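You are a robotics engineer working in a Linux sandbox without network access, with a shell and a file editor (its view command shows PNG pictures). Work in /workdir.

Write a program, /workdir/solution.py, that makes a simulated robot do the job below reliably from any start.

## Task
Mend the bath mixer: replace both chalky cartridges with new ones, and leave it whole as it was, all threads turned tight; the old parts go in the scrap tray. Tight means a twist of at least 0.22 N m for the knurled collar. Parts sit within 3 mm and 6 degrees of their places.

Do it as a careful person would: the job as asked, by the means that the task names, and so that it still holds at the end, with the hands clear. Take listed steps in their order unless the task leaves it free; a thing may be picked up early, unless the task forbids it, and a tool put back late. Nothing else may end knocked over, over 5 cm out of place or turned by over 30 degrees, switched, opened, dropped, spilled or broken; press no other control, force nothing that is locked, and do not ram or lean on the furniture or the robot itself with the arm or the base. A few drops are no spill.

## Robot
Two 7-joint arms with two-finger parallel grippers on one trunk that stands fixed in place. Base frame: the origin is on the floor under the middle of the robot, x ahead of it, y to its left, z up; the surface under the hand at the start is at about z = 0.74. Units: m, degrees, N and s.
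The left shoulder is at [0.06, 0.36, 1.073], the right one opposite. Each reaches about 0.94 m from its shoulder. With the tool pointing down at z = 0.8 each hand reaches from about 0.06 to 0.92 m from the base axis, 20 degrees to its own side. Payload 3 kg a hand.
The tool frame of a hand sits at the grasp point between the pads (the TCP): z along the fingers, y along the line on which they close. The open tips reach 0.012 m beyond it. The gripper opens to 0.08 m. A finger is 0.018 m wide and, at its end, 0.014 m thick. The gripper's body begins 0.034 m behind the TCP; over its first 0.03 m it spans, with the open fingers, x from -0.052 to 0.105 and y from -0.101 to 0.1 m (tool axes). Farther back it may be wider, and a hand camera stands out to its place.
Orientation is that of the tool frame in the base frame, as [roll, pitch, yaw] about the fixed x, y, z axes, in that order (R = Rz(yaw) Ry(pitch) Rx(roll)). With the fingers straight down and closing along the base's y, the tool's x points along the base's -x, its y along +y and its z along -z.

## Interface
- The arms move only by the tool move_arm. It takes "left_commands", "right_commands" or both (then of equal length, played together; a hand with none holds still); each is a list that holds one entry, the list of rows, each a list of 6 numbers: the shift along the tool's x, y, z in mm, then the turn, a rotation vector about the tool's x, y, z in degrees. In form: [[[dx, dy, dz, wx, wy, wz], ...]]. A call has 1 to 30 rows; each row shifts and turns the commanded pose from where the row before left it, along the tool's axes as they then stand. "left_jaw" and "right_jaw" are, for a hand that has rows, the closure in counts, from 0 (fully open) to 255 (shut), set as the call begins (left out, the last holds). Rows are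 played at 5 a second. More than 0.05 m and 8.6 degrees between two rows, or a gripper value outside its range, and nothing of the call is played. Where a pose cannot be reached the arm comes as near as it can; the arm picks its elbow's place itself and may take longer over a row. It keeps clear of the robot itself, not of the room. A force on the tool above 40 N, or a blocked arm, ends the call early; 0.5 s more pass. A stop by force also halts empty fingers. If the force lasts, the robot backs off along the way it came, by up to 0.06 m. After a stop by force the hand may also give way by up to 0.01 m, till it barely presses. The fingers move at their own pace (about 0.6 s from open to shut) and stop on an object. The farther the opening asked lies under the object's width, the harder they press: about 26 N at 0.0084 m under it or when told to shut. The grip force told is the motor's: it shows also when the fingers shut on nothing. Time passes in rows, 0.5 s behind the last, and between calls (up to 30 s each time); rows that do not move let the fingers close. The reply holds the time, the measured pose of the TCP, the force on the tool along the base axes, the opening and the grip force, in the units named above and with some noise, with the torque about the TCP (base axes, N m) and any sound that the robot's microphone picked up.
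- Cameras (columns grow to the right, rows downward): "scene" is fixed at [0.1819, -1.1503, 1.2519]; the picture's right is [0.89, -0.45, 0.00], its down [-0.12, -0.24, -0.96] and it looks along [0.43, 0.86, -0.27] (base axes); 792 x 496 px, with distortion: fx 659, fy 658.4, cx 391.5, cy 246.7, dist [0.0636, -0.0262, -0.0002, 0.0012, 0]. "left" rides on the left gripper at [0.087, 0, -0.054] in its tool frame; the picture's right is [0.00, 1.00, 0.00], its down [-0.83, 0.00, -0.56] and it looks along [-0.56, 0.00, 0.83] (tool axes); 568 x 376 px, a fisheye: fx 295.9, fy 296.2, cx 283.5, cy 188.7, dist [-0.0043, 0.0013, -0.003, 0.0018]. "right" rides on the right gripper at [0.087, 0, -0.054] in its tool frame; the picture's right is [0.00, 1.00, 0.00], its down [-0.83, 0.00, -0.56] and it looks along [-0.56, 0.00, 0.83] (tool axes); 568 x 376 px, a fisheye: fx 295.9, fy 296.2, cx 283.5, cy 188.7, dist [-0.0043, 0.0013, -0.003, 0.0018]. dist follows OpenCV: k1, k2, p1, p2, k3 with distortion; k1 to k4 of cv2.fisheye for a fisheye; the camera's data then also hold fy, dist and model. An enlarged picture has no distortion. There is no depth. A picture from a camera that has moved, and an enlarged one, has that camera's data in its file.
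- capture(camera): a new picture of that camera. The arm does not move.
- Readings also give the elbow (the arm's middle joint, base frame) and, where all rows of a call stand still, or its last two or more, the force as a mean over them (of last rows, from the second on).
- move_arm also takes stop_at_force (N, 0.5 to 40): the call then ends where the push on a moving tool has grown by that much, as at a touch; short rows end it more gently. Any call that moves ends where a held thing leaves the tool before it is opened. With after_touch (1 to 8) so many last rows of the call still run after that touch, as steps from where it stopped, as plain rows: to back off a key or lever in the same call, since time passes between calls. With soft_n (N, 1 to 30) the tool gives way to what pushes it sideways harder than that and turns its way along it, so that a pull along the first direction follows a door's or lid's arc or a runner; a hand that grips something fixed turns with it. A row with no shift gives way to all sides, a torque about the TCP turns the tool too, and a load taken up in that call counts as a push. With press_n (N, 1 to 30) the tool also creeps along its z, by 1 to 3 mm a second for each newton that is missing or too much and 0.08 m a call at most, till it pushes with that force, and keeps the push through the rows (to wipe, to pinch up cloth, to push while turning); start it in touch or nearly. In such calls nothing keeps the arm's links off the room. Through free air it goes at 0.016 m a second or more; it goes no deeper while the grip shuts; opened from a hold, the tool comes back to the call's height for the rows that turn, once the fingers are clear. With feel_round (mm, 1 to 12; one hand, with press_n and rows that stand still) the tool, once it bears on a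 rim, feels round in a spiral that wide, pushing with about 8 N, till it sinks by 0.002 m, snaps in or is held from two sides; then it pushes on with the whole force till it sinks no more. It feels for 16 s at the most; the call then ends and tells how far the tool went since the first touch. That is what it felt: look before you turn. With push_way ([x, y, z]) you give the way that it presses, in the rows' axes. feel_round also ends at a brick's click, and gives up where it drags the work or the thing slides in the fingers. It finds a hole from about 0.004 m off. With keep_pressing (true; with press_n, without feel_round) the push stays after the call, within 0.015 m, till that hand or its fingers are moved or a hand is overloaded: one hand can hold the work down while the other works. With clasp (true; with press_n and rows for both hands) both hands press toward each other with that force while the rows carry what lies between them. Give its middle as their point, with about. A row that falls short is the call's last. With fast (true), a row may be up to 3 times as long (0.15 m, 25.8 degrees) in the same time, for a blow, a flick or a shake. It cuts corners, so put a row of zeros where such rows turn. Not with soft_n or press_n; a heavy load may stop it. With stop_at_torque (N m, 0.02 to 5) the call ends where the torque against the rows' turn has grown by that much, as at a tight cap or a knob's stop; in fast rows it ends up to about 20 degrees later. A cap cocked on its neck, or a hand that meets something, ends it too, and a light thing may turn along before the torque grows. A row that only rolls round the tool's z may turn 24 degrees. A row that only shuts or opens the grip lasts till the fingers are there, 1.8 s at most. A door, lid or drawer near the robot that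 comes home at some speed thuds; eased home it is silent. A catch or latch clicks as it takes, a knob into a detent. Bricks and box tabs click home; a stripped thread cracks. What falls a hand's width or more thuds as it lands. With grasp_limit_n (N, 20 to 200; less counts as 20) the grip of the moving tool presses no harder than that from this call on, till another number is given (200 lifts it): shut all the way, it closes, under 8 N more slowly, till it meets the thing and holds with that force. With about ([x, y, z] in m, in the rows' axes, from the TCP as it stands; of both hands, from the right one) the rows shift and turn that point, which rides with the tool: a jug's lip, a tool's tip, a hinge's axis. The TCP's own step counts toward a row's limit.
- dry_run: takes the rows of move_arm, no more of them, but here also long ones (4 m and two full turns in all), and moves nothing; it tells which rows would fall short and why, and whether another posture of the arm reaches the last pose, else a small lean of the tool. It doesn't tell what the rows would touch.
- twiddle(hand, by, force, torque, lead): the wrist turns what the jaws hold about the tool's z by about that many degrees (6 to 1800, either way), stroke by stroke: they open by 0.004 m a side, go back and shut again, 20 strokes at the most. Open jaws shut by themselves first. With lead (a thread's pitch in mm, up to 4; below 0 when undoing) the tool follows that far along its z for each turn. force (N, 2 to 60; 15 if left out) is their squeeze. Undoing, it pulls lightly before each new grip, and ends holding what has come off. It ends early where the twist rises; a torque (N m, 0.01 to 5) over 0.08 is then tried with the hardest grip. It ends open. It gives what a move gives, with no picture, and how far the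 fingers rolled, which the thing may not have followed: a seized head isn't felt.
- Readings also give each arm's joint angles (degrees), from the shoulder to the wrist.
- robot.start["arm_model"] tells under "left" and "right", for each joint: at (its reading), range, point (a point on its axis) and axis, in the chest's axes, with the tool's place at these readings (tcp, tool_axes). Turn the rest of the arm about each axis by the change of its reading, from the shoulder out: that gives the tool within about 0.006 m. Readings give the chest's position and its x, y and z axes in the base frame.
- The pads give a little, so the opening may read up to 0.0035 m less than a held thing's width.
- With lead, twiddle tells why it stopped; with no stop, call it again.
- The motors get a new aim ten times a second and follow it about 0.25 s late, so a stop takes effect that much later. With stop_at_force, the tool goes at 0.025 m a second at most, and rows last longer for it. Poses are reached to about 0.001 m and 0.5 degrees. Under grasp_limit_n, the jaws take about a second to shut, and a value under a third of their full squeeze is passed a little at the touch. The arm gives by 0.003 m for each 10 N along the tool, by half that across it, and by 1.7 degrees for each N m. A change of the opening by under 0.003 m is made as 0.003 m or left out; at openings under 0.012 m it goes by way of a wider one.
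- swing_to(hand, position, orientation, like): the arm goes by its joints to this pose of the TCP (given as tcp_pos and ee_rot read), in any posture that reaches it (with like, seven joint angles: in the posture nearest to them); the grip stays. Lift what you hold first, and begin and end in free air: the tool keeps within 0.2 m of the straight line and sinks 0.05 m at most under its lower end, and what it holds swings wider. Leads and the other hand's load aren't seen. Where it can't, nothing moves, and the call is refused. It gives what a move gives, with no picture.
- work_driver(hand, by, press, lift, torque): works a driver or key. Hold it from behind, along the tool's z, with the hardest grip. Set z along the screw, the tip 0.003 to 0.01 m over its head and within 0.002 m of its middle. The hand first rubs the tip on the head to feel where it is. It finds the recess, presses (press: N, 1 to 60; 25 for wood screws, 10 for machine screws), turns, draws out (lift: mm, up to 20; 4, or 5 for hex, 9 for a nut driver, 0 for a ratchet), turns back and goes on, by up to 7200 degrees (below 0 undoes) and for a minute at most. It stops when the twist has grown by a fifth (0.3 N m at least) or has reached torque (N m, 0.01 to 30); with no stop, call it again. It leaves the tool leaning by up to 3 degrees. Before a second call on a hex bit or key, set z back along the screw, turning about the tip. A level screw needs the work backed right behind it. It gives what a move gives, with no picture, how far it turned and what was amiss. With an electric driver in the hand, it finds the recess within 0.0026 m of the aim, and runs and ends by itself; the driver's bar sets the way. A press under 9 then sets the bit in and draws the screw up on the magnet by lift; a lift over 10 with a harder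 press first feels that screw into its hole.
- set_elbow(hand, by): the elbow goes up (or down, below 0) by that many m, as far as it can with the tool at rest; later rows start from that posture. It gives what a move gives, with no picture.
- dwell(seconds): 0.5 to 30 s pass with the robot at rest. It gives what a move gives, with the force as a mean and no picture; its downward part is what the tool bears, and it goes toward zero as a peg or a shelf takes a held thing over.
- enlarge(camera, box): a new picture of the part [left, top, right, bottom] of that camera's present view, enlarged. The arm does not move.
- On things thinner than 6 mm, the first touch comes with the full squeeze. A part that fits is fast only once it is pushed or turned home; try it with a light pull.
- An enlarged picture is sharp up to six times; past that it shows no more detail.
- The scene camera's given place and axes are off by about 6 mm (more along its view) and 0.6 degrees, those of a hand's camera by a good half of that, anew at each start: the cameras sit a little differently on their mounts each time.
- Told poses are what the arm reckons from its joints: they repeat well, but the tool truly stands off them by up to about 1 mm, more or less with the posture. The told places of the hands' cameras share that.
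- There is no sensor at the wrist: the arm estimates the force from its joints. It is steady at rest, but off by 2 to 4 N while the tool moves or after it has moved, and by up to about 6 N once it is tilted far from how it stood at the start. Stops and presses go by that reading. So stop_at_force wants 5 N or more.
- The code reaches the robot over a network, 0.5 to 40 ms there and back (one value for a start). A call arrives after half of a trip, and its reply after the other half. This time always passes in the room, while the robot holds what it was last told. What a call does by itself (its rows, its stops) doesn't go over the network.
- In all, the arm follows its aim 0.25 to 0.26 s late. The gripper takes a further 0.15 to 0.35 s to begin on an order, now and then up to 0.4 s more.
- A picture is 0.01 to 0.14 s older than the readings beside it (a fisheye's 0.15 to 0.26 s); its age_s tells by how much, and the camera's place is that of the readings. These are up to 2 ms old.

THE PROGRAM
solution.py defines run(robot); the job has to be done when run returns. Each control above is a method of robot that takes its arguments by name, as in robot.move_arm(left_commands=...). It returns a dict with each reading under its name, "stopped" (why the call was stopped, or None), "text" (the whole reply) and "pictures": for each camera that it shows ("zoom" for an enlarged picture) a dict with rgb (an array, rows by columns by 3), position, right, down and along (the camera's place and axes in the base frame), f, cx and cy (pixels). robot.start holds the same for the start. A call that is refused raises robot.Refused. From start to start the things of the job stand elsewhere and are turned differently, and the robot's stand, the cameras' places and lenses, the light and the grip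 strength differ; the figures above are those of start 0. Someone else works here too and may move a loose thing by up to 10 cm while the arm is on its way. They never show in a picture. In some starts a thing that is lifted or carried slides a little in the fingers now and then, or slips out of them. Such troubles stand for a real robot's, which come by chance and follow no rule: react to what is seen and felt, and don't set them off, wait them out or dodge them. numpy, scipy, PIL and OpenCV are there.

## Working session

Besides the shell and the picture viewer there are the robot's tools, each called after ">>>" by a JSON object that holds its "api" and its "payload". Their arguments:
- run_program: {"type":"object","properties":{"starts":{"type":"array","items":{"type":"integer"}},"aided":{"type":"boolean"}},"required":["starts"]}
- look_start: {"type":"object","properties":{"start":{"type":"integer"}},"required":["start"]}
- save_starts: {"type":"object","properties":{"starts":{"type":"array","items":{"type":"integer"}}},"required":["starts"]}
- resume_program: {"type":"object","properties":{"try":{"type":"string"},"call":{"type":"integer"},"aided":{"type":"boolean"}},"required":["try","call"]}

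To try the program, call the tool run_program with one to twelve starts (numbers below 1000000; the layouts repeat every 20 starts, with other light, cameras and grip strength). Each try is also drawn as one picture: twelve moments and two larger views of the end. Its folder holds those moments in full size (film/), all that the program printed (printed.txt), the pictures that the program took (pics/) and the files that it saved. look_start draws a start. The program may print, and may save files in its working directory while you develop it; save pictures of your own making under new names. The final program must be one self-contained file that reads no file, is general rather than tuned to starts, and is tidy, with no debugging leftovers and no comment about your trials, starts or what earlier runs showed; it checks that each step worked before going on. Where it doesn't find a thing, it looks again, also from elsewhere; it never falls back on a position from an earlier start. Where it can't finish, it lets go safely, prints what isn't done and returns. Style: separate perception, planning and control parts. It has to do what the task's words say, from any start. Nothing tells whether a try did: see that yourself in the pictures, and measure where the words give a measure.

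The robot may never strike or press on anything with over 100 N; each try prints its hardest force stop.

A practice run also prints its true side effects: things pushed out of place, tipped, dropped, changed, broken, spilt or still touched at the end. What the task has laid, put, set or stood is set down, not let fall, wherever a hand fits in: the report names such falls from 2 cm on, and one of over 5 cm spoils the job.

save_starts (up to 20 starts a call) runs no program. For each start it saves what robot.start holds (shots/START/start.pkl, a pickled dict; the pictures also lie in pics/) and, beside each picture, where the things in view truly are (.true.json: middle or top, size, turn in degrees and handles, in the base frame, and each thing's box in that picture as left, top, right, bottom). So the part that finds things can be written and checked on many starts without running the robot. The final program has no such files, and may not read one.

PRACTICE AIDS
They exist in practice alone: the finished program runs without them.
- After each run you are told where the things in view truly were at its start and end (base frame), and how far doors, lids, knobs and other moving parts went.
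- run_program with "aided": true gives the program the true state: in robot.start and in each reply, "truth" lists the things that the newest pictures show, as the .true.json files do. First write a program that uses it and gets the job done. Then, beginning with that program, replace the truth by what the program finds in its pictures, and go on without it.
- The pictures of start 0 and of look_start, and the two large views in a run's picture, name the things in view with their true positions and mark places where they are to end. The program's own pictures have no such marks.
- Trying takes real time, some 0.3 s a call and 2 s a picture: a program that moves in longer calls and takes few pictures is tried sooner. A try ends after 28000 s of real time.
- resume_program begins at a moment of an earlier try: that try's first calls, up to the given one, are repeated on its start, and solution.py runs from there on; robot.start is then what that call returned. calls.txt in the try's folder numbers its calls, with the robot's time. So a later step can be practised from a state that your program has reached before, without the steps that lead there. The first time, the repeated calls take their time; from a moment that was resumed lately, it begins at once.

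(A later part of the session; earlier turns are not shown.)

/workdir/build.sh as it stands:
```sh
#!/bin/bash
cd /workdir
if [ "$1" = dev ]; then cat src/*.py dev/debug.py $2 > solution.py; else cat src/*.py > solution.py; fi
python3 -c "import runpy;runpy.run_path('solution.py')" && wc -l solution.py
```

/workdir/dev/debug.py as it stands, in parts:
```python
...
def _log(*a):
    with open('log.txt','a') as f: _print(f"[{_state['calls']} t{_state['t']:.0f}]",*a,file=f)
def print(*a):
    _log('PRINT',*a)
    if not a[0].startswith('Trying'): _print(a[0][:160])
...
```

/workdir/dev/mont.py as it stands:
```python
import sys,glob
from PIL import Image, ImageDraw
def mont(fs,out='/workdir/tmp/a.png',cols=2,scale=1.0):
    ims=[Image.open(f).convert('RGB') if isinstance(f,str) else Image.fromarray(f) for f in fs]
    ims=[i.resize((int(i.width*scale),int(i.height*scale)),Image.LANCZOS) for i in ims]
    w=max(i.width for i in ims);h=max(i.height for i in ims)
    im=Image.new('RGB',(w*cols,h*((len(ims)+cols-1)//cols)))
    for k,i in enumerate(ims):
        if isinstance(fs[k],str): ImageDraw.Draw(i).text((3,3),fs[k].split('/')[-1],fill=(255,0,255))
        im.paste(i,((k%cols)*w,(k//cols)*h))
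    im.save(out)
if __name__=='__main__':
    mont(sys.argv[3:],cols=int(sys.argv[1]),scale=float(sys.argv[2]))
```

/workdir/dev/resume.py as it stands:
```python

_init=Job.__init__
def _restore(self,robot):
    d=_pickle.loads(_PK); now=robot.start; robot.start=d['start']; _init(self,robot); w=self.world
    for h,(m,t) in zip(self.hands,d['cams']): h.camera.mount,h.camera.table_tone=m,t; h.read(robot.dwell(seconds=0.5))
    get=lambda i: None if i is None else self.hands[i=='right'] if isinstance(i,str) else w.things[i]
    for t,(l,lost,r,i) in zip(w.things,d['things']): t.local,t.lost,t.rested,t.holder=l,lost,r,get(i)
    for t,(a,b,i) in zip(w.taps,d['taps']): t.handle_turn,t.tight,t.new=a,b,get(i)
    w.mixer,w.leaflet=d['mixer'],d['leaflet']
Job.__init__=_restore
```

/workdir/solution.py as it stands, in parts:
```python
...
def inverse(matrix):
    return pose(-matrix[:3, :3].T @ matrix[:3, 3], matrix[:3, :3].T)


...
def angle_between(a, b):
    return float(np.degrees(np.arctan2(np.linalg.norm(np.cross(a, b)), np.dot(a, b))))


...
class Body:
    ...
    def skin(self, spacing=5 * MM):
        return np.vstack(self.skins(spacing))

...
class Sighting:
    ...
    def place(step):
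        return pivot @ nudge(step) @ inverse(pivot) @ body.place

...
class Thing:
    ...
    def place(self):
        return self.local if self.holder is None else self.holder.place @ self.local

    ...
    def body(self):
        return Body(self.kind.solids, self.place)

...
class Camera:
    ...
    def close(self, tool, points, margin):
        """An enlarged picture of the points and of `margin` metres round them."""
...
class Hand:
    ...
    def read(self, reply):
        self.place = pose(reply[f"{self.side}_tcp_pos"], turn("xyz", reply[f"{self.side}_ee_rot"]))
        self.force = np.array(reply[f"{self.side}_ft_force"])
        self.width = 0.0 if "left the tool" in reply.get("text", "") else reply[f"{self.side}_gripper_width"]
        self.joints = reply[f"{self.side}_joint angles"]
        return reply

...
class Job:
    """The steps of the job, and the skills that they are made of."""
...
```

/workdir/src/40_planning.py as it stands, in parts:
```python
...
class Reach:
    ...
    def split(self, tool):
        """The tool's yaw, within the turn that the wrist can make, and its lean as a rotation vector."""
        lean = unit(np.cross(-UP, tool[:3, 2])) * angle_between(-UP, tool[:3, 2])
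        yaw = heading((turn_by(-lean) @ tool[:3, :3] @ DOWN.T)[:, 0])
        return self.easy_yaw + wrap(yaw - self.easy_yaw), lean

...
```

View /workdir/tmp/a.png

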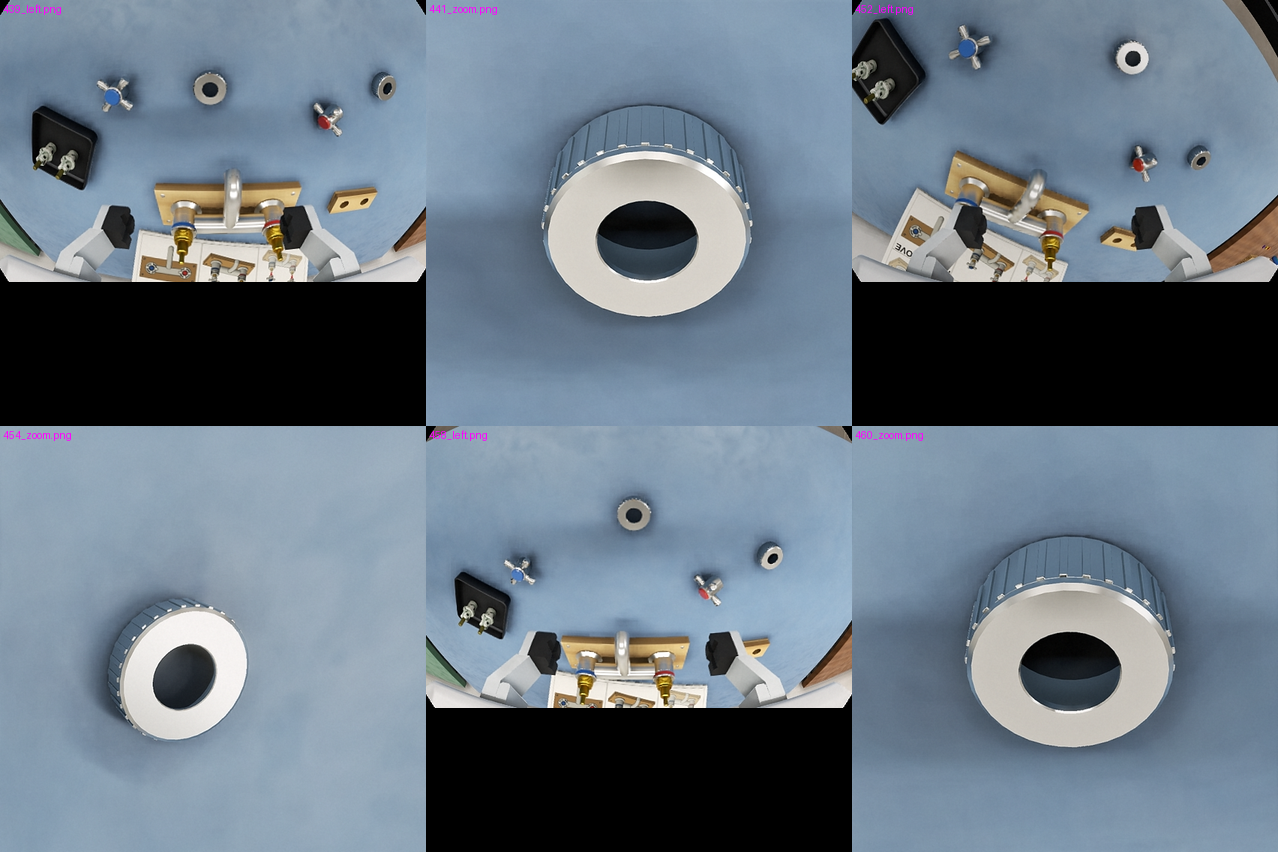

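>>> {"api": "run_program", "payload": {"starts": [266,287,308,329,350,371]}}

```text
start 266: the program ran to its end; ended at 1427 s after 675 calls; force stops 0; side effects: none; picture: runs/041_start266/film.png
truly, at the start (base frame, m): brass cartridge middle [0.782, 0.051, 0.772], turned -161.0 degrees; hot tap handle middle [0.68, 0.095, 0.863], turned -90.0 degrees; brass cartridge middle [0.819, 0.362, 0.772], turned 152.0 degrees; cold tap handle middle [0.68, -0.055, 0.863], turned -90.0 degrees; knurled collar middle [0.68, 0.095, 0.821], turned -90.0 degrees; knurled collar middle [0.68, -0.055, 0.821], turned -90.0 degrees; chalky cartridge middle [0.68, 0.095, 0.832], turned -90.0 degrees; chalky cartridge middle [0.68, -0.055, 0.832], turned -90.0 degrees; scrap tray top [0.709, -0.294, 0.744], turned -56.0 degrees; spares block middle [0.69, 0.29, 0.749], turned -90.0 degrees; scrap tray middle [0.709, -0.294, 0.752], turned -56.0 degrees
truly, at the end (base frame, m): brass cartridge middle [0.68, -0.055, 0.832], turned -159.0 degrees; hot tap handle middle [0.68, 0.095, 0.862], turned -89.0 degrees; brass cartridge middle [0.68, 0.095, 0.832], turned 151.0 degrees; cold tap handle middle [0.68, -0.054, 0.862], turned -90.0 degrees; knurled collar middle [0.68, 0.095, 0.821], turned -53.0 degrees; knurled collar middle [0.68, -0.055, 0.821], turned -169.0 degrees; chalky cartridge middle [0.689, -0.307, 0.776], turned -74.0 degrees; chalky cartridge middle [0.729, -0.283, 0.776], turned -75.0 degrees; scrap tray top [0.71, -0.293, 0.744], turned -56.0 degrees; spares block middle [0.69, 0.29, 0.749], turned -90.0 degrees
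The mixer is mended.

start 287: the program ran to its end; ended at 1451 s after 693 calls; force stops 0; side effects: none; picture: runs/041_start287/film.png
truly, at the start (base frame, m): brass cartridge middle [0.78, 0.091, 0.772], turned 80.0 degrees; hot tap handle middle [0.68, 0.195, 0.863], turned -90.0 degrees; brass cartridge middle [0.574, 0.156, 0.772], turned 94.0 degrees; cold tap handle middle [0.68, 0.045, 0.863], turned -90.0 degrees; knurled collar middle [0.68, 0.195, 0.821], turned -90.0 degrees; knurled collar middle [0.68, 0.045, 0.821], turned -90.0 degrees; chalky cartridge middle [0.68, 0.195, 0.832], turned -90.0 degrees; chalky cartridge middle [0.68, 0.045, 0.832], turned -90.0 degrees; scrap tray top [0.609, -0.093, 0.744], turned -96.0 degrees; scrap tray middle [0.609, -0.093, 0.752], turned -96.0 degrees
truly, at the end (base frame, m): brass cartridge middle [0.68, 0.045, 0.832], turned 81.0 degrees; hot tap handle middle [0.681, 0.195, 0.862], turned -90.0 degrees; brass cartridge middle [0.68, 0.196, 0.832], turned 142.0 degrees; cold tap handle middle [0.68, 0.045, 0.862], turned -89.0 degrees; knurled collar middle [0.68, 0.195, 0.821], turned -31.0 degrees; knurled collar middle [0.68, 0.045, 0.821], turned -35.0 degrees; chalky cartridge middle [0.586, -0.091, 0.776], turned -90.0 degrees; chalky cartridge middle [0.633, -0.096, 0.776], turned -90.0 degrees; scrap tray top [0.608, -0.093, 0.744], turned -96.0 degrees; spares block middle [0.69, 0.39, 0.749], turned -90.0 degrees
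The mixer is mended.

start 308: the program ran to its end; ended at 1411 s after 658 calls; force stops 0; side effects: none; picture: runs/041_start308/film.png
truly, at the start (base frame, m): brass cartridge middle [0.788, 0.329, 0.772], turned -139.0 degrees; hot tap handle middle [0.68, 0.095, 0.863], turned -90.0 degrees; brass cartridge middle [0.567, 0.133, 0.772], turned 142.0 degrees; cold tap handle middle [0.68, -0.055, 0.863], turned -90.0 degrees; knurled collar middle [0.68, 0.095, 0.821], turned -90.0 degrees; knurled collar middle [0.68, -0.055, 0.821], turned -90.0 degrees; chalky cartridge middle [0.68, 0.095, 0.832], turned -90.0 degrees; chalky cartridge middle [0.68, -0.055, 0.832], turned -90.0 degrees; scrap tray top [0.619, -0.312, 0.744], turned -96.0 degrees; scrap tray middle [0.619, -0.312, 0.752], turned -96.0 degrees; spares block middle [0.69, 0.29, 0.749], turned -90.0 degrees
truly, at the end (base frame, m): brass cartridge middle [0.68, 0.095, 0.832], turned -140.0 degrees; hot tap handle middle [0.68, 0.095, 0.862], turned -90.0 degrees; brass cartridge middle [0.68, -0.055, 0.832], turned 171.0 degrees; cold tap handle middle [0.68, -0.055, 0.862], turned -90.0 degrees; knurled collar middle [0.68, 0.095, 0.821], turned 126.0 degrees; knurled collar middle [0.68, -0.055, 0.821], turned -108.0 degrees; chalky cartridge middle [0.644, -0.314, 0.776], turned -90.0 degrees; chalky cartridge middle [0.594, -0.307, 0.776], turned -89.0 degrees; scrap tray top [0.62, -0.312, 0.744], turned -96.0 degrees; scrap tray middle [0.62, -0.312, 0.752], turned -96.0 degrees; spares block middle [0.69, 0.29, 0.749], turned -90.0 degrees
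The mixer is mended.

start 329: the program ran to its end; ended at 1566 s after 698 calls; force stops 0; side effects: none; picture: runs/041_start329/film.png
truly, at the start (base frame, m): brass cartridge middle [0.825, 0.276, 0.772], turned 78.0 degrees; hot tap handle middle [0.68, 0.095, 0.863], turned -90.0 degrees; brass cartridge middle [0.795, 0.161, 0.772], turned -139.0 degrees; cold tap handle middle [0.68, -0.055, 0.863], turned -90.0 degrees; knurled collar middle [0.68, 0.095, 0.821], turned -90.0 degrees; knurled collar middle [0.68, -0.055, 0.821], turned -90.0 degrees; chalky cartridge middle [0.68, 0.095, 0.832], turned -90.0 degrees; chalky cartridge middle [0.68, -0.055, 0.832], turned -90.0 degrees; scrap tray top [0.754, -0.243, 0.744], turned -112.0 degrees; spares block middle [0.69, 0.29, 0.749], turned -90.0 degrees; scrap tray middle [0.754, -0.243, 0.752], turned -112.0 degrees
truly, at the end (base frame, m): brass cartridge middle [0.68, 0.095, 0.832], turned 78.0 degrees; hot tap handle middle [0.68, 0.095, 0.862], turned -90.0 degrees; brass cartridge middle [0.68, -0.054, 0.832], turned -142.0 degrees; cold tap handle middle [0.68, -0.055, 0.862], turned -90.0 degrees; knurled collar middle [0.68, 0.095, 0.821], turned -53.0 degrees; knurled collar middle [0.68, -0.055, 0.821], turned -108.0 degrees; chalky cartridge middle [0.778, -0.252, 0.776], turned -90.0 degrees; chalky cartridge middle [0.731, -0.235, 0.776], turned -90.0 degrees; scrap tray top [0.755, -0.243, 0.744], turned -112.0 degrees; spares block middle [0.69, 0.29, 0.749], turned -90.0 degrees
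The mixer is mended.

start 350: the program ran to its end; ended at 1453 s after 682 calls; force stops 0; side effects: none; picture: runs/041_start350/film.png
truly, at the start (base frame, m): brass cartridge middle [0.781, 0.09, 0.772], turned -127.0 degrees; hot tap handle middle [0.68, 0.045, 0.863], turned -90.0 degrees; brass cartridge middle [0.742, -0.071, 0.772], turned 47.0 degrees; cold tap handle middle [0.68, -0.105, 0.863], turned -90.0 degrees; knurled collar middle [0.68, 0.045, 0.821], turned -90.0 degrees; knurled collar middle [0.68, -0.105, 0.821], turned -90.0 degrees; chalky cartridge middle [0.68, 0.045, 0.832], turned -90.0 degrees; chalky cartridge middle [0.68, -0.105, 0.832], turned -90.0 degrees; scrap tray top [0.618, -0.363, 0.744], turned -105.0 degrees; spares block middle [0.69, 0.24, 0.749], turned -90.0 degrees; scrap tray middle [0.618, -0.363, 0.752], turned -105.0 degrees
truly, at the end (base frame, m): brass cartridge middle [0.68, 0.045, 0.832], turned -127.0 degrees; hot tap handle middle [0.68, 0.045, 0.862], turned -89.0 degrees; brass cartridge middle [0.68, -0.105, 0.832], turned 45.0 degrees; cold tap handle middle [0.68, -0.105, 0.862], turned -90.0 degrees; knurled collar middle [0.68, 0.045, 0.821], turned -17.0 degrees; knurled collar middle [0.68, -0.105, 0.821], turned -113.0 degrees; chalky cartridge middle [0.641, -0.367, 0.776], turned -90.0 degrees; chalky cartridge middle [0.595, -0.359, 0.776], turned -90.0 degrees; scrap tray top [0.618, -0.362, 0.744], turned -104.0 degrees; scrap tray middle [0.618, -0.362, 0.752], turned -104.0 degrees
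The mixer is mended.

start 371: the program ran to its end; ended at 1481 s after 696 calls; force stops 0; side effects: none; picture: runs/041_start371/film.png
truly, at the start (base frame, m): brass cartridge middle [0.56, 0.26, 0.772], turned 158.0 degrees; hot tap handle middle [0.68, 0.095, 0.863], turned -90.0 degrees; brass cartridge middle [0.679, 0.194, 0.772], turned 77.0 degrees; cold tap handle middle [0.68, -0.055, 0.863], turned -90.0 degrees; knurled collar middle [0.68, 0.095, 0.821], turned -90.0 degrees; knurled collar middle [0.68, -0.055, 0.821], turned -90.0 degrees; chalky cartridge middle [0.68, 0.095, 0.832], turned -90.0 degrees; chalky cartridge middle [0.68, -0.055, 0.832], turned -90.0 degrees; scrap tray top [0.601, -0.221, 0.744], turned -117.0 degrees; scrap tray middle [0.601, -0.221, 0.752], turned -117.0 degrees; spares block middle [0.69, 0.29, 0.749], turned -90.0 degrees
truly, at the end (base frame, m): brass cartridge middle [0.68, 0.095, 0.832], turned 158.0 degrees; hot tap handle middle [0.68, 0.095, 0.862], turned -90.0 degrees; brass cartridge middle [0.68, -0.055, 0.832], turned 122.0 degrees; cold tap handle middle [0.68, -0.055, 0.862], turned -90.0 degrees; knurled collar middle [0.68, 0.095, 0.821], turned -45.0 degrees; knurled collar middle [0.68, -0.055, 0.821], turned -106.0 degrees; chalky cartridge middle [0.594, -0.187, 0.776], turned -134.0 degrees; chalky cartridge middle [0.589, -0.242, 0.776], turned -29.0 degrees; scrap tray top [0.602, -0.221, 0.744], turned -118.0 degrees; scrap tray middle [0.602, -0.221, 0.752], turned -118.0 degrees; spares block middle [0.69, 0.29, 0.749], turned -90.0 degrees
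The mixer is mended.
```

>>> {"api": "run_program", "payload": {"starts": [392,413,434,455]}}

```text
start 392: the program ran to its end; ended at 1408 s after 666 calls; force stops 0; side effects: none; picture: runs/042_start392/film.png
truly, at the start (base frame, m): brass cartridge middle [0.751, 0.042, 0.772], turned -128.0 degrees; hot tap handle middle [0.68, 0.095, 0.863], turned -90.0 degrees; brass cartridge middle [0.629, 0.369, 0.772], turned 103.0 degrees; cold tap handle middle [0.68, -0.055, 0.863], turned -90.0 degrees; knurled collar middle [0.68, 0.095, 0.821], turned -90.0 degrees; knurled collar middle [0.68, -0.055, 0.821], turned -90.0 degrees; chalky cartridge middle [0.68, 0.095, 0.832], turned -90.0 degrees; chalky cartridge middle [0.68, -0.055, 0.832], turned -90.0 degrees; scrap tray top [0.655, -0.202, 0.744], turned -115.0 degrees; scrap tray middle [0.655, -0.202, 0.752], turned -115.0 degrees; spares block middle [0.69, 0.29, 0.749], turned -90.0 degrees
truly, at the end (base frame, m): brass cartridge middle [0.68, -0.055, 0.832], turned -128.0 degrees; hot tap handle middle [0.68, 0.095, 0.862], turned -90.0 degrees; brass cartridge middle [0.68, 0.095, 0.832], turned 103.0 degrees; cold tap handle middle [0.68, -0.055, 0.862], turned -90.0 degrees; knurled collar middle [0.68, 0.095, 0.821], turned -52.0 degrees; knurled collar middle [0.68, -0.055, 0.821], turned -110.0 degrees; chalky cartridge middle [0.643, -0.171, 0.776], turned -136.0 degrees; chalky cartridge middle [0.678, -0.207, 0.776], turned -90.0 degrees; scrap tray top [0.655, -0.202, 0.744], turned -115.0 degrees; spares block middle [0.69, 0.29, 0.749], turned -90.0 degrees
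The mixer is mended.

start 413: the program ran to its end; ended at 1383 s after 666 calls; force stops 0; side effects: none; picture: runs/042_start413/film.png
truly, at the start (base frame, m): brass cartridge middle [0.793, 0.163, 0.772], turned -7.0 degrees; hot tap handle middle [0.68, 0.095, 0.863], turned -90.0 degrees; brass cartridge middle [0.584, 0.246, 0.772], turned -62.0 degrees; cold tap handle middle [0.68, -0.055, 0.863], turned -90.0 degrees; knurled collar middle [0.68, 0.095, 0.821], turned -90.0 degrees; knurled collar middle [0.68, -0.055, 0.821], turned -90.0 degrees; chalky cartridge middle [0.68, 0.095, 0.832], turned -90.0 degrees; chalky cartridge middle [0.68, -0.055, 0.832], turned -90.0 degrees; scrap tray top [0.607, -0.216, 0.744], turned -54.0 degrees; scrap tray middle [0.607, -0.216, 0.752], turned -54.0 degrees; spares block middle [0.69, 0.29, 0.749], turned -90.0 degrees
truly, at the end (base frame, m): brass cartridge middle [0.68, -0.054, 0.832], turned -7.0 degrees; hot tap handle middle [0.68, 0.095, 0.862], turned -89.0 degrees; brass cartridge middle [0.68, 0.095, 0.832], turned -61.0 degrees; cold tap handle middle [0.681, -0.055, 0.862], turned -89.0 degrees; knurled collar middle [0.68, 0.095, 0.821], turned -52.0 degrees; knurled collar middle [0.68, -0.055, 0.821], turned -53.0 degrees; chalky cartridge middle [0.592, -0.198, 0.776], turned -135.0 degrees; chalky cartridge middle [0.624, -0.237, 0.776], turned -135.0 degrees; scrap tray top [0.607, -0.217, 0.744], turned -54.0 degrees; scrap tray middle [0.607, -0.217, 0.752], turned -54.0 degrees; spares block middle [0.69, 0.29, 0.749], turned -90.0 degrees
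Trying again, as the cold collar slipped out.
The mixer is mended.

start 434: the program ran to its end; ended at 1466 s after 722 calls; force stops 0; side effects: none; picture: runs/042_start434/film.png
truly, at the start (base frame, m): brass cartridge middle [0.784, 0.162, 0.772], turned 120.0 degrees; hot tap handle middle [0.68, 0.195, 0.863], turned -90.0 degrees; brass cartridge middle [0.569, 0.37, 0.772], turned 14.0 degrees; cold tap handle middle [0.68, 0.045, 0.863], turned -90.0 degrees; knurled collar middle [0.68, 0.195, 0.821], turned -90.0 degrees; knurled collar middle [0.68, 0.045, 0.821], turned -90.0 degrees; chalky cartridge middle [0.68, 0.195, 0.832], turned -90.0 degrees; chalky cartridge middle [0.68, 0.045, 0.832], turned -90.0 degrees; scrap tray top [0.624, -0.167, 0.744], turned -113.0 degrees; scrap tray middle [0.624, -0.167, 0.752], turned -113.0 degrees
truly, at the end (base frame, m): brass cartridge middle [0.68, 0.045, 0.832], turned 105.0 degrees; hot tap handle middle [0.68, 0.195, 0.862], turned -90.0 degrees; brass cartridge middle [0.68, 0.195, 0.832], turned 13.0 degrees; cold tap handle middle [0.68, 0.045, 0.862], turned -90.0 degrees; knurled collar middle [0.68, 0.195, 0.821], turned -52.0 degrees; knurled collar middle [0.68, 0.045, 0.821], turned -61.0 degrees; chalky cartridge middle [0.635, -0.146, 0.776], turned -75.0 degrees; chalky cartridge middle [0.606, -0.161, 0.776], turned -90.0 degrees; scrap tray top [0.624, -0.168, 0.744], turned -113.0 degrees; spares block middle [0.69, 0.39, 0.749], turned -90.0 degrees
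The mixer is mended.

start 455: the program ran to its end; ended at 2016 s after 969 calls; force stops 0; side effects: none; picture: runs/042_start455/film.png
truly, at the start (base frame, m): brass cartridge middle [0.754, -0.007, 0.772], turned -9.0 degrees; hot tap handle middle [0.68, 0.045, 0.863], turned -90.0 degrees; brass cartridge middle [0.592, 0.207, 0.772], turned -28.0 degrees; cold tap handle middle [0.68, -0.105, 0.863], turned -90.0 degrees; knurled collar middle [0.68, 0.045, 0.821], turned -90.0 degrees; knurled collar middle [0.68, -0.105, 0.821], turned -90.0 degrees; chalky cartridge middle [0.68, 0.045, 0.832], turned -90.0 degrees; chalky cartridge middle [0.68, -0.105, 0.832], turned -90.0 degrees; scrap tray top [0.68, -0.274, 0.744], turned -110.0 degrees; spares block middle [0.69, 0.24, 0.749], turned -90.0 degrees; leaflet middle [0.892, 0.037, 0.873], turned -91.0 degrees; scrap tray middle [0.68, -0.274, 0.752], turned -110.0 degrees
truly, at the end (base frame, m): brass cartridge middle [0.68, -0.105, 0.832], turned -7.0 degrees; hot tap handle middle [0.68, 0.045, 0.862], turned -89.0 degrees; brass cartridge middle [0.68, 0.045, 0.832], turned -30.0 degrees; cold tap handle middle [0.68, -0.105, 0.862], turned -90.0 degrees; knurled collar middle [0.68, 0.045, 0.821], turned 156.0 degrees; knurled collar middle [0.68, -0.105, 0.821], turned -77.0 degrees; chalky cartridge middle [0.704, -0.282, 0.776], turned -90.0 degrees; chalky cartridge middle [0.66, -0.27, 0.776], turned -89.0 degrees; scrap tray top [0.68, -0.274, 0.744], turned -110.0 degrees; scrap tray middle [0.68, -0.274, 0.752], turned -110.0 degrees
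Trying again, as the cold collar slipped out.
Trying again, as the hot handle slipped out.
Trying again, as the fingers missed the hot handle.
Trying again, as the fingers missed the hot handle.
Trying again, as the hot handle has moved.
Trying again, as the fingers missed the hot handle.
Trying again, as the fingers missed the hot handle.
Trying again, as the hot handle has gone.
Trying again, as the fingers missed the hot handle.
Trying again, as the hot handle has gone.
Taking stock, as the hot handle did not get to its place.
Trying again, as the fingers missed the hot handle.
Trying again, as the fingers missed the hot handle.
Trying again, as the fingers missed the hot handle.
Trying again, as the fingers missed the hot handle.
Trying again, as the hot handle has moved.
Trying again, as the hot handle is not where it was put.
The mixer is mended.
```

View /workdir/runs/041_start350/film.png

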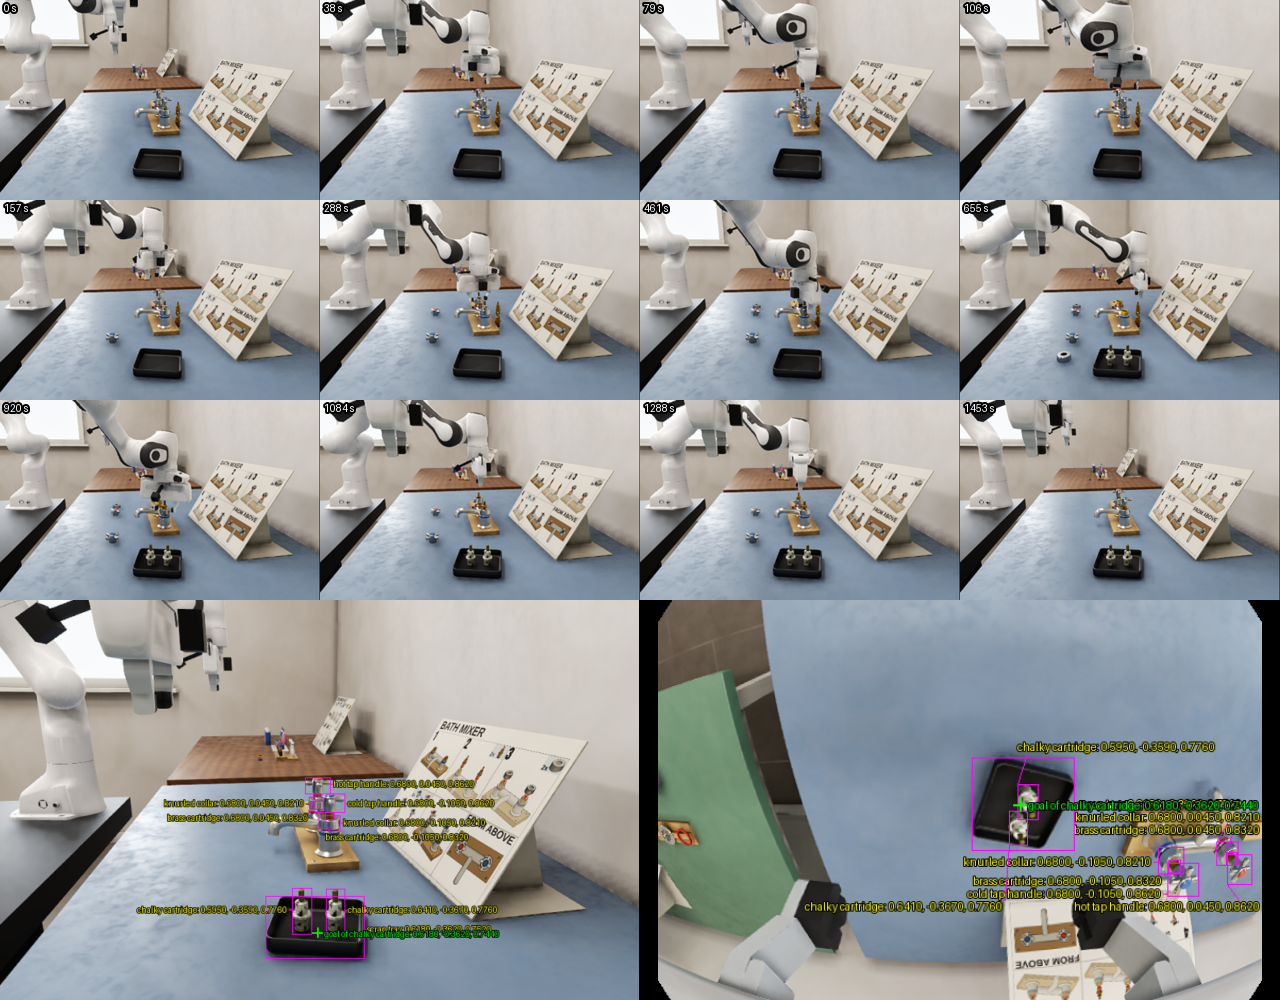

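```bash
cd /workdir && ls runs/042_start455/pics | grep png | tail -125 | tr '\n' ' '; ls runs/042_start455/film
```

```text
358_zoom.png 362_zoom.png 367_right.png 369_zoom.png 378_zoom.png 383_zoom.png 385_zoom.png 418_zoom.png 425_left.png 427_zoom.png 433_zoom.png 438_zoom.png 440_zoom.png 472_zoom.png 478_right.png 480_zoom.png 488_zoom.png 493_zoom.png 496_zoom.png 514_zoom.png 518_zoom.png 525_zoom.png 531_zoom.png 536_zoom.png 545_zoom.png 551_zoom.png 563_zoom.png 570_left.png 572_zoom.png 577_zoom.png 582_zoom.png 585_zoom.png 606_zoom.png 610_zoom.png 619_zoom.png 626_zoom.png 631_zoom.png 636_zoom.png 643_zoom.png 651_zoom.png 656_left.png 658_zoom.png 663_zoom.png 671_left.png 672_zoom.png 673_zoom.png 677_left.png 678_zoom.png 679_zoom.png 685_left.png 687_zoom.png 702_zoom.png 707_left.png 709_zoom.png 719_left.png 720_zoom.png 721_zoom.png 722_zoom.png 724_zoom.png 735_left.png 736_zoom.png 740_left.png 741_zoom.png 743_zoom.png 753_left.png 754_zoom.png 756_zoom.png 766_left.png 767_zoom.png 769_zoom.png 775_left.png 776_zoom.png 780_left.png 781_zoom.png 783_zoom.png 794_left.png 795_zoom.png 797_zoom.png 802_left.png 803_zoom.png 804_zoom.png 808_left.png 809_zoom.png 814_left.png 815_zoom.png 817_zoom.png 827_left.png 828_zoom.png 830_zoom.png 839_left.png 840_zoom.png 842_zoom.png 852_left.png 853_zoom.png 854_zoom.png 855_zoom.png 857_zoom.png 868_left.png 869_zoom.png 873_left.png 874_zoom.png 876_zoom.png 881_zoom.png 886_zoom.png 887_left.png 893_zoom.png 897_zoom.png 902_left.png 903_zoom.png 904_zoom.png 908_left.png 909_zoom.png 914_left.png 915_zoom.png 923_left.png 925_zoom.png 931_zoom.png 936_zoom.png 939_zoom.png 961_zoom.png 967_right.png 969_zoom.png 974_zoom.png 979_zoom.png 981_zoom.png 00_0s.png
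01_50s.png
02_91s.png
03_148s.png
04_206s.png
05_449s.png
06_653s.png
07_942s.png
08_1125s.png
09_1429s.png
10_1672s.png
11_2016s.png
```

```bash
cd /workdir/runs/042_start455/pics && python3 /workdir/dev/mont.py 5 0.45 672_zoom.png 679_zoom.png 687_zoom.png 702_zoom.png 709_zoom.png 724_zoom.png 743_zoom.png 756_zoom.png 769_zoom.png 783_zoom.png 797_zoom.png 817_zoom.png 830_zoom.png 842_zoom.png 857_zoom.png 876_zoom.png 881_zoom.png 886_zoom.png 893_zoom.png 897_zoom.png; cd /workdir; cp solution.py final_040.py; ./build.sh dev
```

```text
2284 solution.py
```

View /workdir/tmp/a.png

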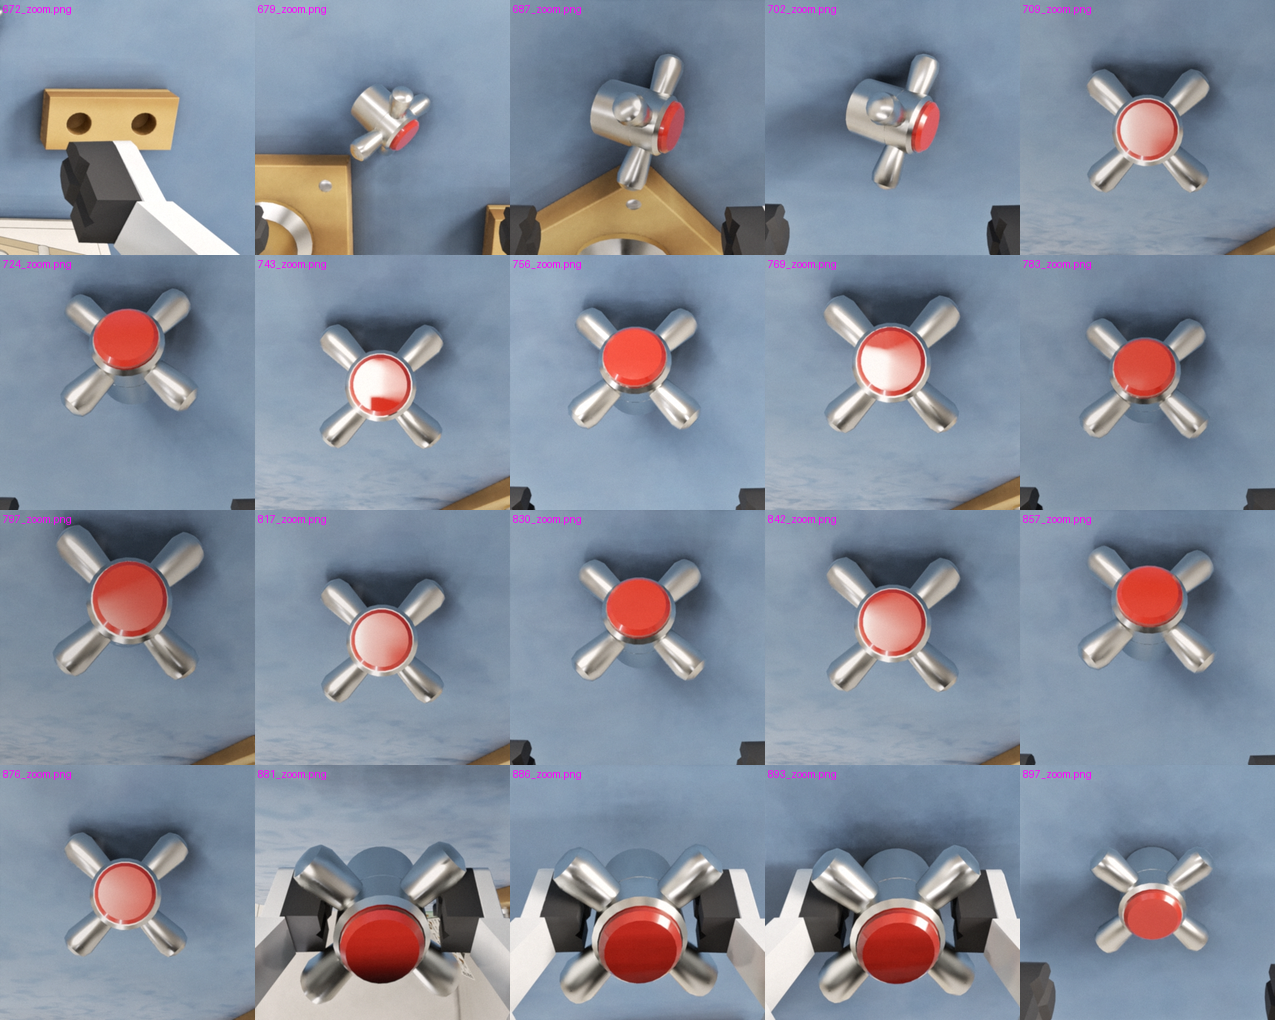

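>>> {"api": "run_program", "payload": {"starts": [455], "aided": true}}

```text
start 455: the program ran to its end; ended at 1441 s after 678 calls; force stops 0; side effects: none; picture: runs/043_start455/film.png
truly, at the start (base frame, m): brass cartridge middle [0.754, -0.007, 0.772], turned -9.0 degrees; hot tap handle middle [0.68, 0.045, 0.863], turned -90.0 degrees; brass cartridge middle [0.592, 0.207, 0.772], turned -28.0 degrees; cold tap handle middle [0.68, -0.105, 0.863], turned -90.0 degrees; knurled collar middle [0.68, 0.045, 0.821], turned -90.0 degrees; knurled collar middle [0.68, -0.105, 0.821], turned -90.0 degrees; chalky cartridge middle [0.68, 0.045, 0.832], turned -90.0 degrees; chalky cartridge middle [0.68, -0.105, 0.832], turned -90.0 degrees; scrap tray top [0.68, -0.274, 0.744], turned -110.0 degrees; spares block middle [0.69, 0.24, 0.749], turned -90.0 degrees; leaflet middle [0.892, 0.037, 0.873], turned -91.0 degrees; scrap tray middle [0.68, -0.274, 0.752], turned -110.0 degrees
truly, at the end (base frame, m): brass cartridge middle [0.68, -0.105, 0.832], turned -9.0 degrees; hot tap handle middle [0.68, 0.045, 0.862], turned -89.0 degrees; brass cartridge middle [0.68, 0.045, 0.832], turned -29.0 degrees; cold tap handle middle [0.679, -0.105, 0.862], turned -90.0 degrees; knurled collar middle [0.68, 0.045, 0.821], turned -30.0 degrees; knurled collar middle [0.68, -0.105, 0.821], turned -114.0 degrees; chalky cartridge middle [0.658, -0.266, 0.776], turned -90.0 degrees; chalky cartridge middle [0.705, -0.286, 0.776], turned -89.0 degrees; scrap tray top [0.68, -0.273, 0.744], turned -110.0 degrees; scrap tray middle [0.68, -0.273, 0.752], turned -110.0 degrees
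The mixer is mended.
```

```bash
cd /workdir && python3 - <<'E'
import os,re
calls=[l.split() for l in open('runs/042_start455/calls.txt')]
pc=[c for c in calls if c[3] in('capture','enlarge')]
ps=sorted([p for p in os.listdir('runs/042_start455/pics') if p.endswith('png') and not p.startswith('000')],key=lambda p:int(p.split('_')[0]))
print(len(pc),len(ps))
for c,p in zip(pc,ps):
    if 650<int(p.split('_')[0])<760: print(c[0],c[1],p,end=' | ')
E
echo; grep -n "plan \[\|\] tighten" runs/043_start455/log.txt | tail -6; ls runs/043_start455/state* | tail -5; sed -n 457,505p runs/038_start64/log.txt | cut -c1-220
```

```text
207 207
596 1375.8 651_zoom.png | 601 1383.3 656_left.png | 603 1386.0 658_zoom.png | 608 1395.3 663_zoom.png | 616 1405.5 671_left.png | 617 1405.7 672_zoom.png | 618 1406.8 673_zoom.png | 622 1419.6 677_left.png | 623 1419.7 678_zoom.png | 624 1420.2 679_zoom.png | 629 1433.5 685_left.png | 631 1436.2 687_zoom.png | 646 1462.1 702_zoom.png | 651 1470.0 707_left.png | 653 1472.8 709_zoom.png | 663 1490.2 719_left.png | 664 1490.4 720_zoom.png | 665 1491.1 721_zoom.png | 666 1498.2 722_zoom.png | 668 1503.7 724_zoom.png | 678 1522.2 735_left.png | 679 1522.4 736_zoom.png | 683 1535.0 740_left.png | 684 1535.2 741_zoom.png | 686 1538.2 743_zoom.png | 696 1555.5 753_left.png | 697 1555.7 754_zoom.png | 699 1559.2 756_zoom.png | 
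225:[396 t784] plan ['cold collar']
246:[448 t863] tighten ['cold tap']
274:[483 t1025] plan ['hot collar']
290:[521 t1081] tighten ['hot tap']
328:[571 t1286] plan ['hot handle']
344:[615 t1344] plan ['cold handle']
runs/043_start455/state0448.pkl
runs/043_start455/state0483.pkl
runs/043_start455/state0521.pkl
runs/043_start455/state0571.pkl
runs/043_start455/state0615.pkl
[731 t1600] plan ['hot handle']
[732 t1600]    -> left [0.5462 0.1614 0.7609] yaw -67 lean 30 0.02 0.055 None
[732 t1600] pick ['hot handle']
[735 t1614] take_stock ['left']
[736 t1614]    lost [] strays [array([ 0.2784, -0.258 ]), array([0.2818, 0.4927]), array([0.2931, 0.1439])] leaflet True
[738 t1617]   fit204 check hot handle sup 0.56 [0.5394 0.1777 0.7492] tilt 62.3 yaw -3 moved [-0.2 -0.1 -2.4] err [-0.2 -0.9 -1.2] 1.0s
[738 t1617]   fit205 check hot handle sup 0.56 [0.5395 0.1777 0.749 ] tilt 62.3 yaw -3 moved [ 0.  -0.  -0.1] err [-0.2 -0.9 -1.3] 0.7s
[740 t1623]    move_arm left {'stop_at_force': 9} p [0.5463, 0.1607, 0.7606] [-179.8, -29.6, 111.5] F [1.3, 1.8, -1.2] T [0.15, -0.02, 0.02] w 0.0557 g 0.0  []
[742 t1627] PRINT Trying again, as the fingers missed the hot handle.
[742 t1627] plan ['hot handle']
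[743 t1627]    -> left [0.5459 0.1612 0.7607] yaw -68 lean 30 0.02 0.055 None
[743 t1627] pick ['hot handle']
[744 t1632] take_stock ['left']
[745 t1632]    lost [] strays [array([ 0.2784, -0.258 ]), array([0.2818, 0.4927]), array([0.2931, 0.1471])] leaflet True
[747 t1635]   fit206 check hot handle sup 0.56 [0.5417 0.1706 0.7494] tilt 61.1 yaw -4 moved [ 2.2 -7.  -2. ] err [-0.1 -1.9 -0.6] 1.2s
[747 t1635]   fit207 check hot handle sup 0.56 [0.5417 0.1706 0.7493] tilt 61.1 yaw -4 moved [ 0.  -0.1 -0.1] err [-0.1 -1.9 -0.8] 0.7s
[749 t1641]    move_arm left {'stop_at_force': 9} p [0.5488, 0.1542, 0.7612] [179.7, -29.8, 111.8] F [1.5, 1.3, -0.7] T [0.08, 0.1, -0.04] w 0.056 g 0.1  []
[753 t1647] PRINT Trying again, as the fingers missed the hot handle.
[753 t1647] plan ['hot handle']
[754 t1647]    -> left [0.548  0.1542 0.7606] yaw -69 lean 30 0.02 0.055 None
[754 t1647] pick ['hot handle']
[755 t1653] take_stock ['left']
[756 t1653]    lost [] strays [array([ 0.2784, -0.258 ]), array([0.2818, 0.4927]), array([0.2935, 0.14  ])] leaflet True
[758 t1656]   fit208 check hot handle sup 0.56 [0.5435 0.1632 0.7489] tilt 61.2 yaw -3 moved [ 1.7 -7.4 -2. ] err [-0.1 -1.2 -1.1] 1.2s
[758 t1656]   fit209 check hot handle sup 0.56 [0.5435 0.1632 0.7488] tilt 61.2 yaw -3 moved [ 0.  -0.  -0.1] err [-0.1 -1.2 -1.2] 0.8s
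[760 t1662]    move_arm left {'stop_at_force': 9} p [0.5494, 0.147, 0.761] [180.0, -30.1, 112.7] F [0.9, 2.6, 0.0] T [0.04, 0.0, -0.04] w 0.0557 g 0.0  []
[763 t1667] PRINT Trying again, as the fingers missed the hot handle.
[763 t1667] plan ['hot handle']
[764 t1667]    -> left [0.5501 0.1469 0.7606] yaw -67 lean 30 0.02 0.055 None
[764 t1667] pick ['hot handle']
[765 t1673] take_stock ['left']
[766 t1673]    lost [] strays [array([ 0.2784, -0.258 ]), array([0.2818, 0.4927]), array([0.2938, 0.128 ])] leaflet True
[768 t1676]   fit210 check hot handle sup 0.50 [0.5466 0.1562 0.7493] tilt 62.4 yaw -2 moved [ 3.2 -7.  -1.7] err [-0.8 -1.3 -1.1] 1.2s
[768 t1676]   fit211 check hot handle sup 0.50 [0.5467 0.1561 0.7491] tilt 62.4 yaw -2 moved [ 0.  -0.  -0.1] err [-0.7 -1.4 -1.2] 0.8s
[770 t1682]    move_arm left {'stop_at_force': 9} p [0.553, 0.1396, 0.7613] [179.7, -30.1, 113.4] F [1.4, 2.7, 0.7] T [-0.14, 0.03, -0.04] w 0.056 g 0.0  []
[773 t1685]   fit212 check_grip hot handle sup 0.18 [0.5453 0.1541 0.7686] tilt 60.4 yaw -4 moved [-1.1 -1.9 -2.7] err [-2.2 -1.2 -3.3] 0.6s
[773 t1685]   fit213 check_grip hot handle sup 0.24 [0.5481 0.1515 0.76  ] tilt 56.8 yaw -5 moved [ 1.3 -3.4 -9.5] err [  0.4  -3.2 -11. ] 1.2s
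[773 t1685] lay_down ['left', 'hot handle']
[778 t1698]    move_arm left {'stop_at_force': 6} p [0.4835, 0.2184, 0.7607] [179.7, -30.1, 173.4] F [1.1, 1.5, 0.5] T [0.0, -0.16, 0.05] w 0.0302 g 31.9 STOP ['stopped in row 25 (left hand): force']
[779 t1699] release ['left', 'hot handle']
[783 t1703]   fit214 check hot handle sup 0.50 [0.4791 0.225  0.7493] tilt 61.5 yaw 47 moved [13.1  0.3 -2.7] err [ 0.9 -1.4 -0.8] 1.1s
[783 t1703]   fit215 check hot handle sup 0.51 [0.4792 0.2249 0.7491] tilt 61.2 yaw 47 moved [ 0.1 -0.1 -0.2] err [ 1.  -1.4 -0.9] 0.7s
[783 t1703] plan ['hot handle']
[784 t1703]    -> left [0.4959 0.2197 0.7606] yaw -17 lean 50 0.02 0.055 None
[784 t1703] pick ['hot handle']
[787 t1710] take_stock ['left']
[788 t1710]    lost [] strays [array([ 0.2784, -0.258 ]), array([0.2885, 0.2124])] leaflet True
[790 t1713]   fit216 check hot handle sup 0.59 [0.4784 0.2251 0.7495] tilt 61.2 yaw 47 moved [-0.8  0.2 -1.5] err [ 0.2 -1.2 -0.6] 1.1s
[790 t1713]   fit217 check hot handle sup 0.59 [0.4784 0.2251 0.7493] tilt 61.2 yaw 47 moved [ 0.  -0.  -0.1] err [ 0.2 -1.2 -0.7] 0.7s
```

```bash
cd /workdir && cat > exp/lyinghandle.py <<'E'

_close=Job.close_on
def _close_on(self,hold,part):
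    hand=hold.hand; sj=hand.set_jaws
    def set_jaws(o):
        sj(o); _log('   jaws',o,'-> w',hand.width,'F',hand.force)
        if o==0 and part.lying:
            v=hand.camera.close(hand.place,part.body.skin(),0.02); cv2.imwrite(f"shut{_state['calls']}.jpg",v.rgb[...,::-1])
            _log('   truth',[(x.get('name'),x.get('centre')) for x in _state['truth'] if 'handle' in x.get('name','')],'middle',part.middle)
    hand.set_jaws=set_jaws
    _log('   hold: off axis',round(angle_between(hold.tool[:3,2],-part.place[:3,2])),'tilt',round(part.tilt),'origin in tool',(inverse(hold.tool)@part.place)[:3,3]*1000)
    try: _close(self,hold,part)
    finally: del hand.set_jaws
Job.close_on=_close_on
E
python3 -c "print('\\n_PK='+repr(open('runs/043_start455/state0571.pkl','rb').read()))" > tmp/pk.py
cat src/*.py dev/debug.py tmp/pk.py dev/resume.py exp/lyinghandle.py > solution.py; python3 -c "import runpy;runpy.run_path('solution.py')" && echo ok
```

```text
ok
```

>>> {"api": "resume_program", "payload": {"try": "042_start455", "call": 646, "aided": true}}

```text
start 455: the program ran to its end; ended at 2052 s after 350 calls; force stops 0; side effects: none; picture: runs/044_start455/film.png
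truly, at the start (base frame, m): brass cartridge middle [0.754, -0.007, 0.772], turned -9.0 degrees; hot tap handle middle [0.68, 0.045, 0.863], turned -90.0 degrees; brass cartridge middle [0.592, 0.207, 0.772], turned -28.0 degrees; cold tap handle middle [0.68, -0.105, 0.863], turned -90.0 degrees; knurled collar middle [0.68, 0.045, 0.821], turned -90.0 degrees; knurled collar middle [0.68, -0.105, 0.821], turned -90.0 degrees; chalky cartridge middle [0.68, 0.045, 0.832], turned -90.0 degrees; chalky cartridge middle [0.68, -0.105, 0.832], turned -90.0 degrees; scrap tray top [0.68, -0.274, 0.744], turned -110.0 degrees; spares block middle [0.69, 0.24, 0.749], turned -90.0 degrees; leaflet middle [0.892, 0.037, 0.873], turned -91.0 degrees; scrap tray middle [0.68, -0.274, 0.752], turned -110.0 degrees
truly, at the end (base frame, m): brass cartridge middle [0.68, -0.105, 0.832], turned -7.0 degrees; hot tap handle middle [0.68, 0.045, 0.862], turned 90.0 degrees; brass cartridge middle [0.68, 0.045, 0.832], turned -30.0 degrees; cold tap handle middle [0.681, -0.105, 0.862], turned 1.0 degrees; knurled collar middle [0.68, 0.045, 0.821], turned 156.0 degrees; knurled collar middle [0.68, -0.105, 0.821], turned -77.0 degrees; chalky cartridge middle [0.704, -0.282, 0.776], turned -90.0 degrees; chalky cartridge middle [0.66, -0.27, 0.776], turned -89.0 degrees; scrap tray top [0.68, -0.274, 0.744], turned -110.0 degrees; scrap tray middle [0.68, -0.274, 0.752], turned -110.0 degrees
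Taking stock, as the hot handle did not get to its place.
The mixer is mended.
```

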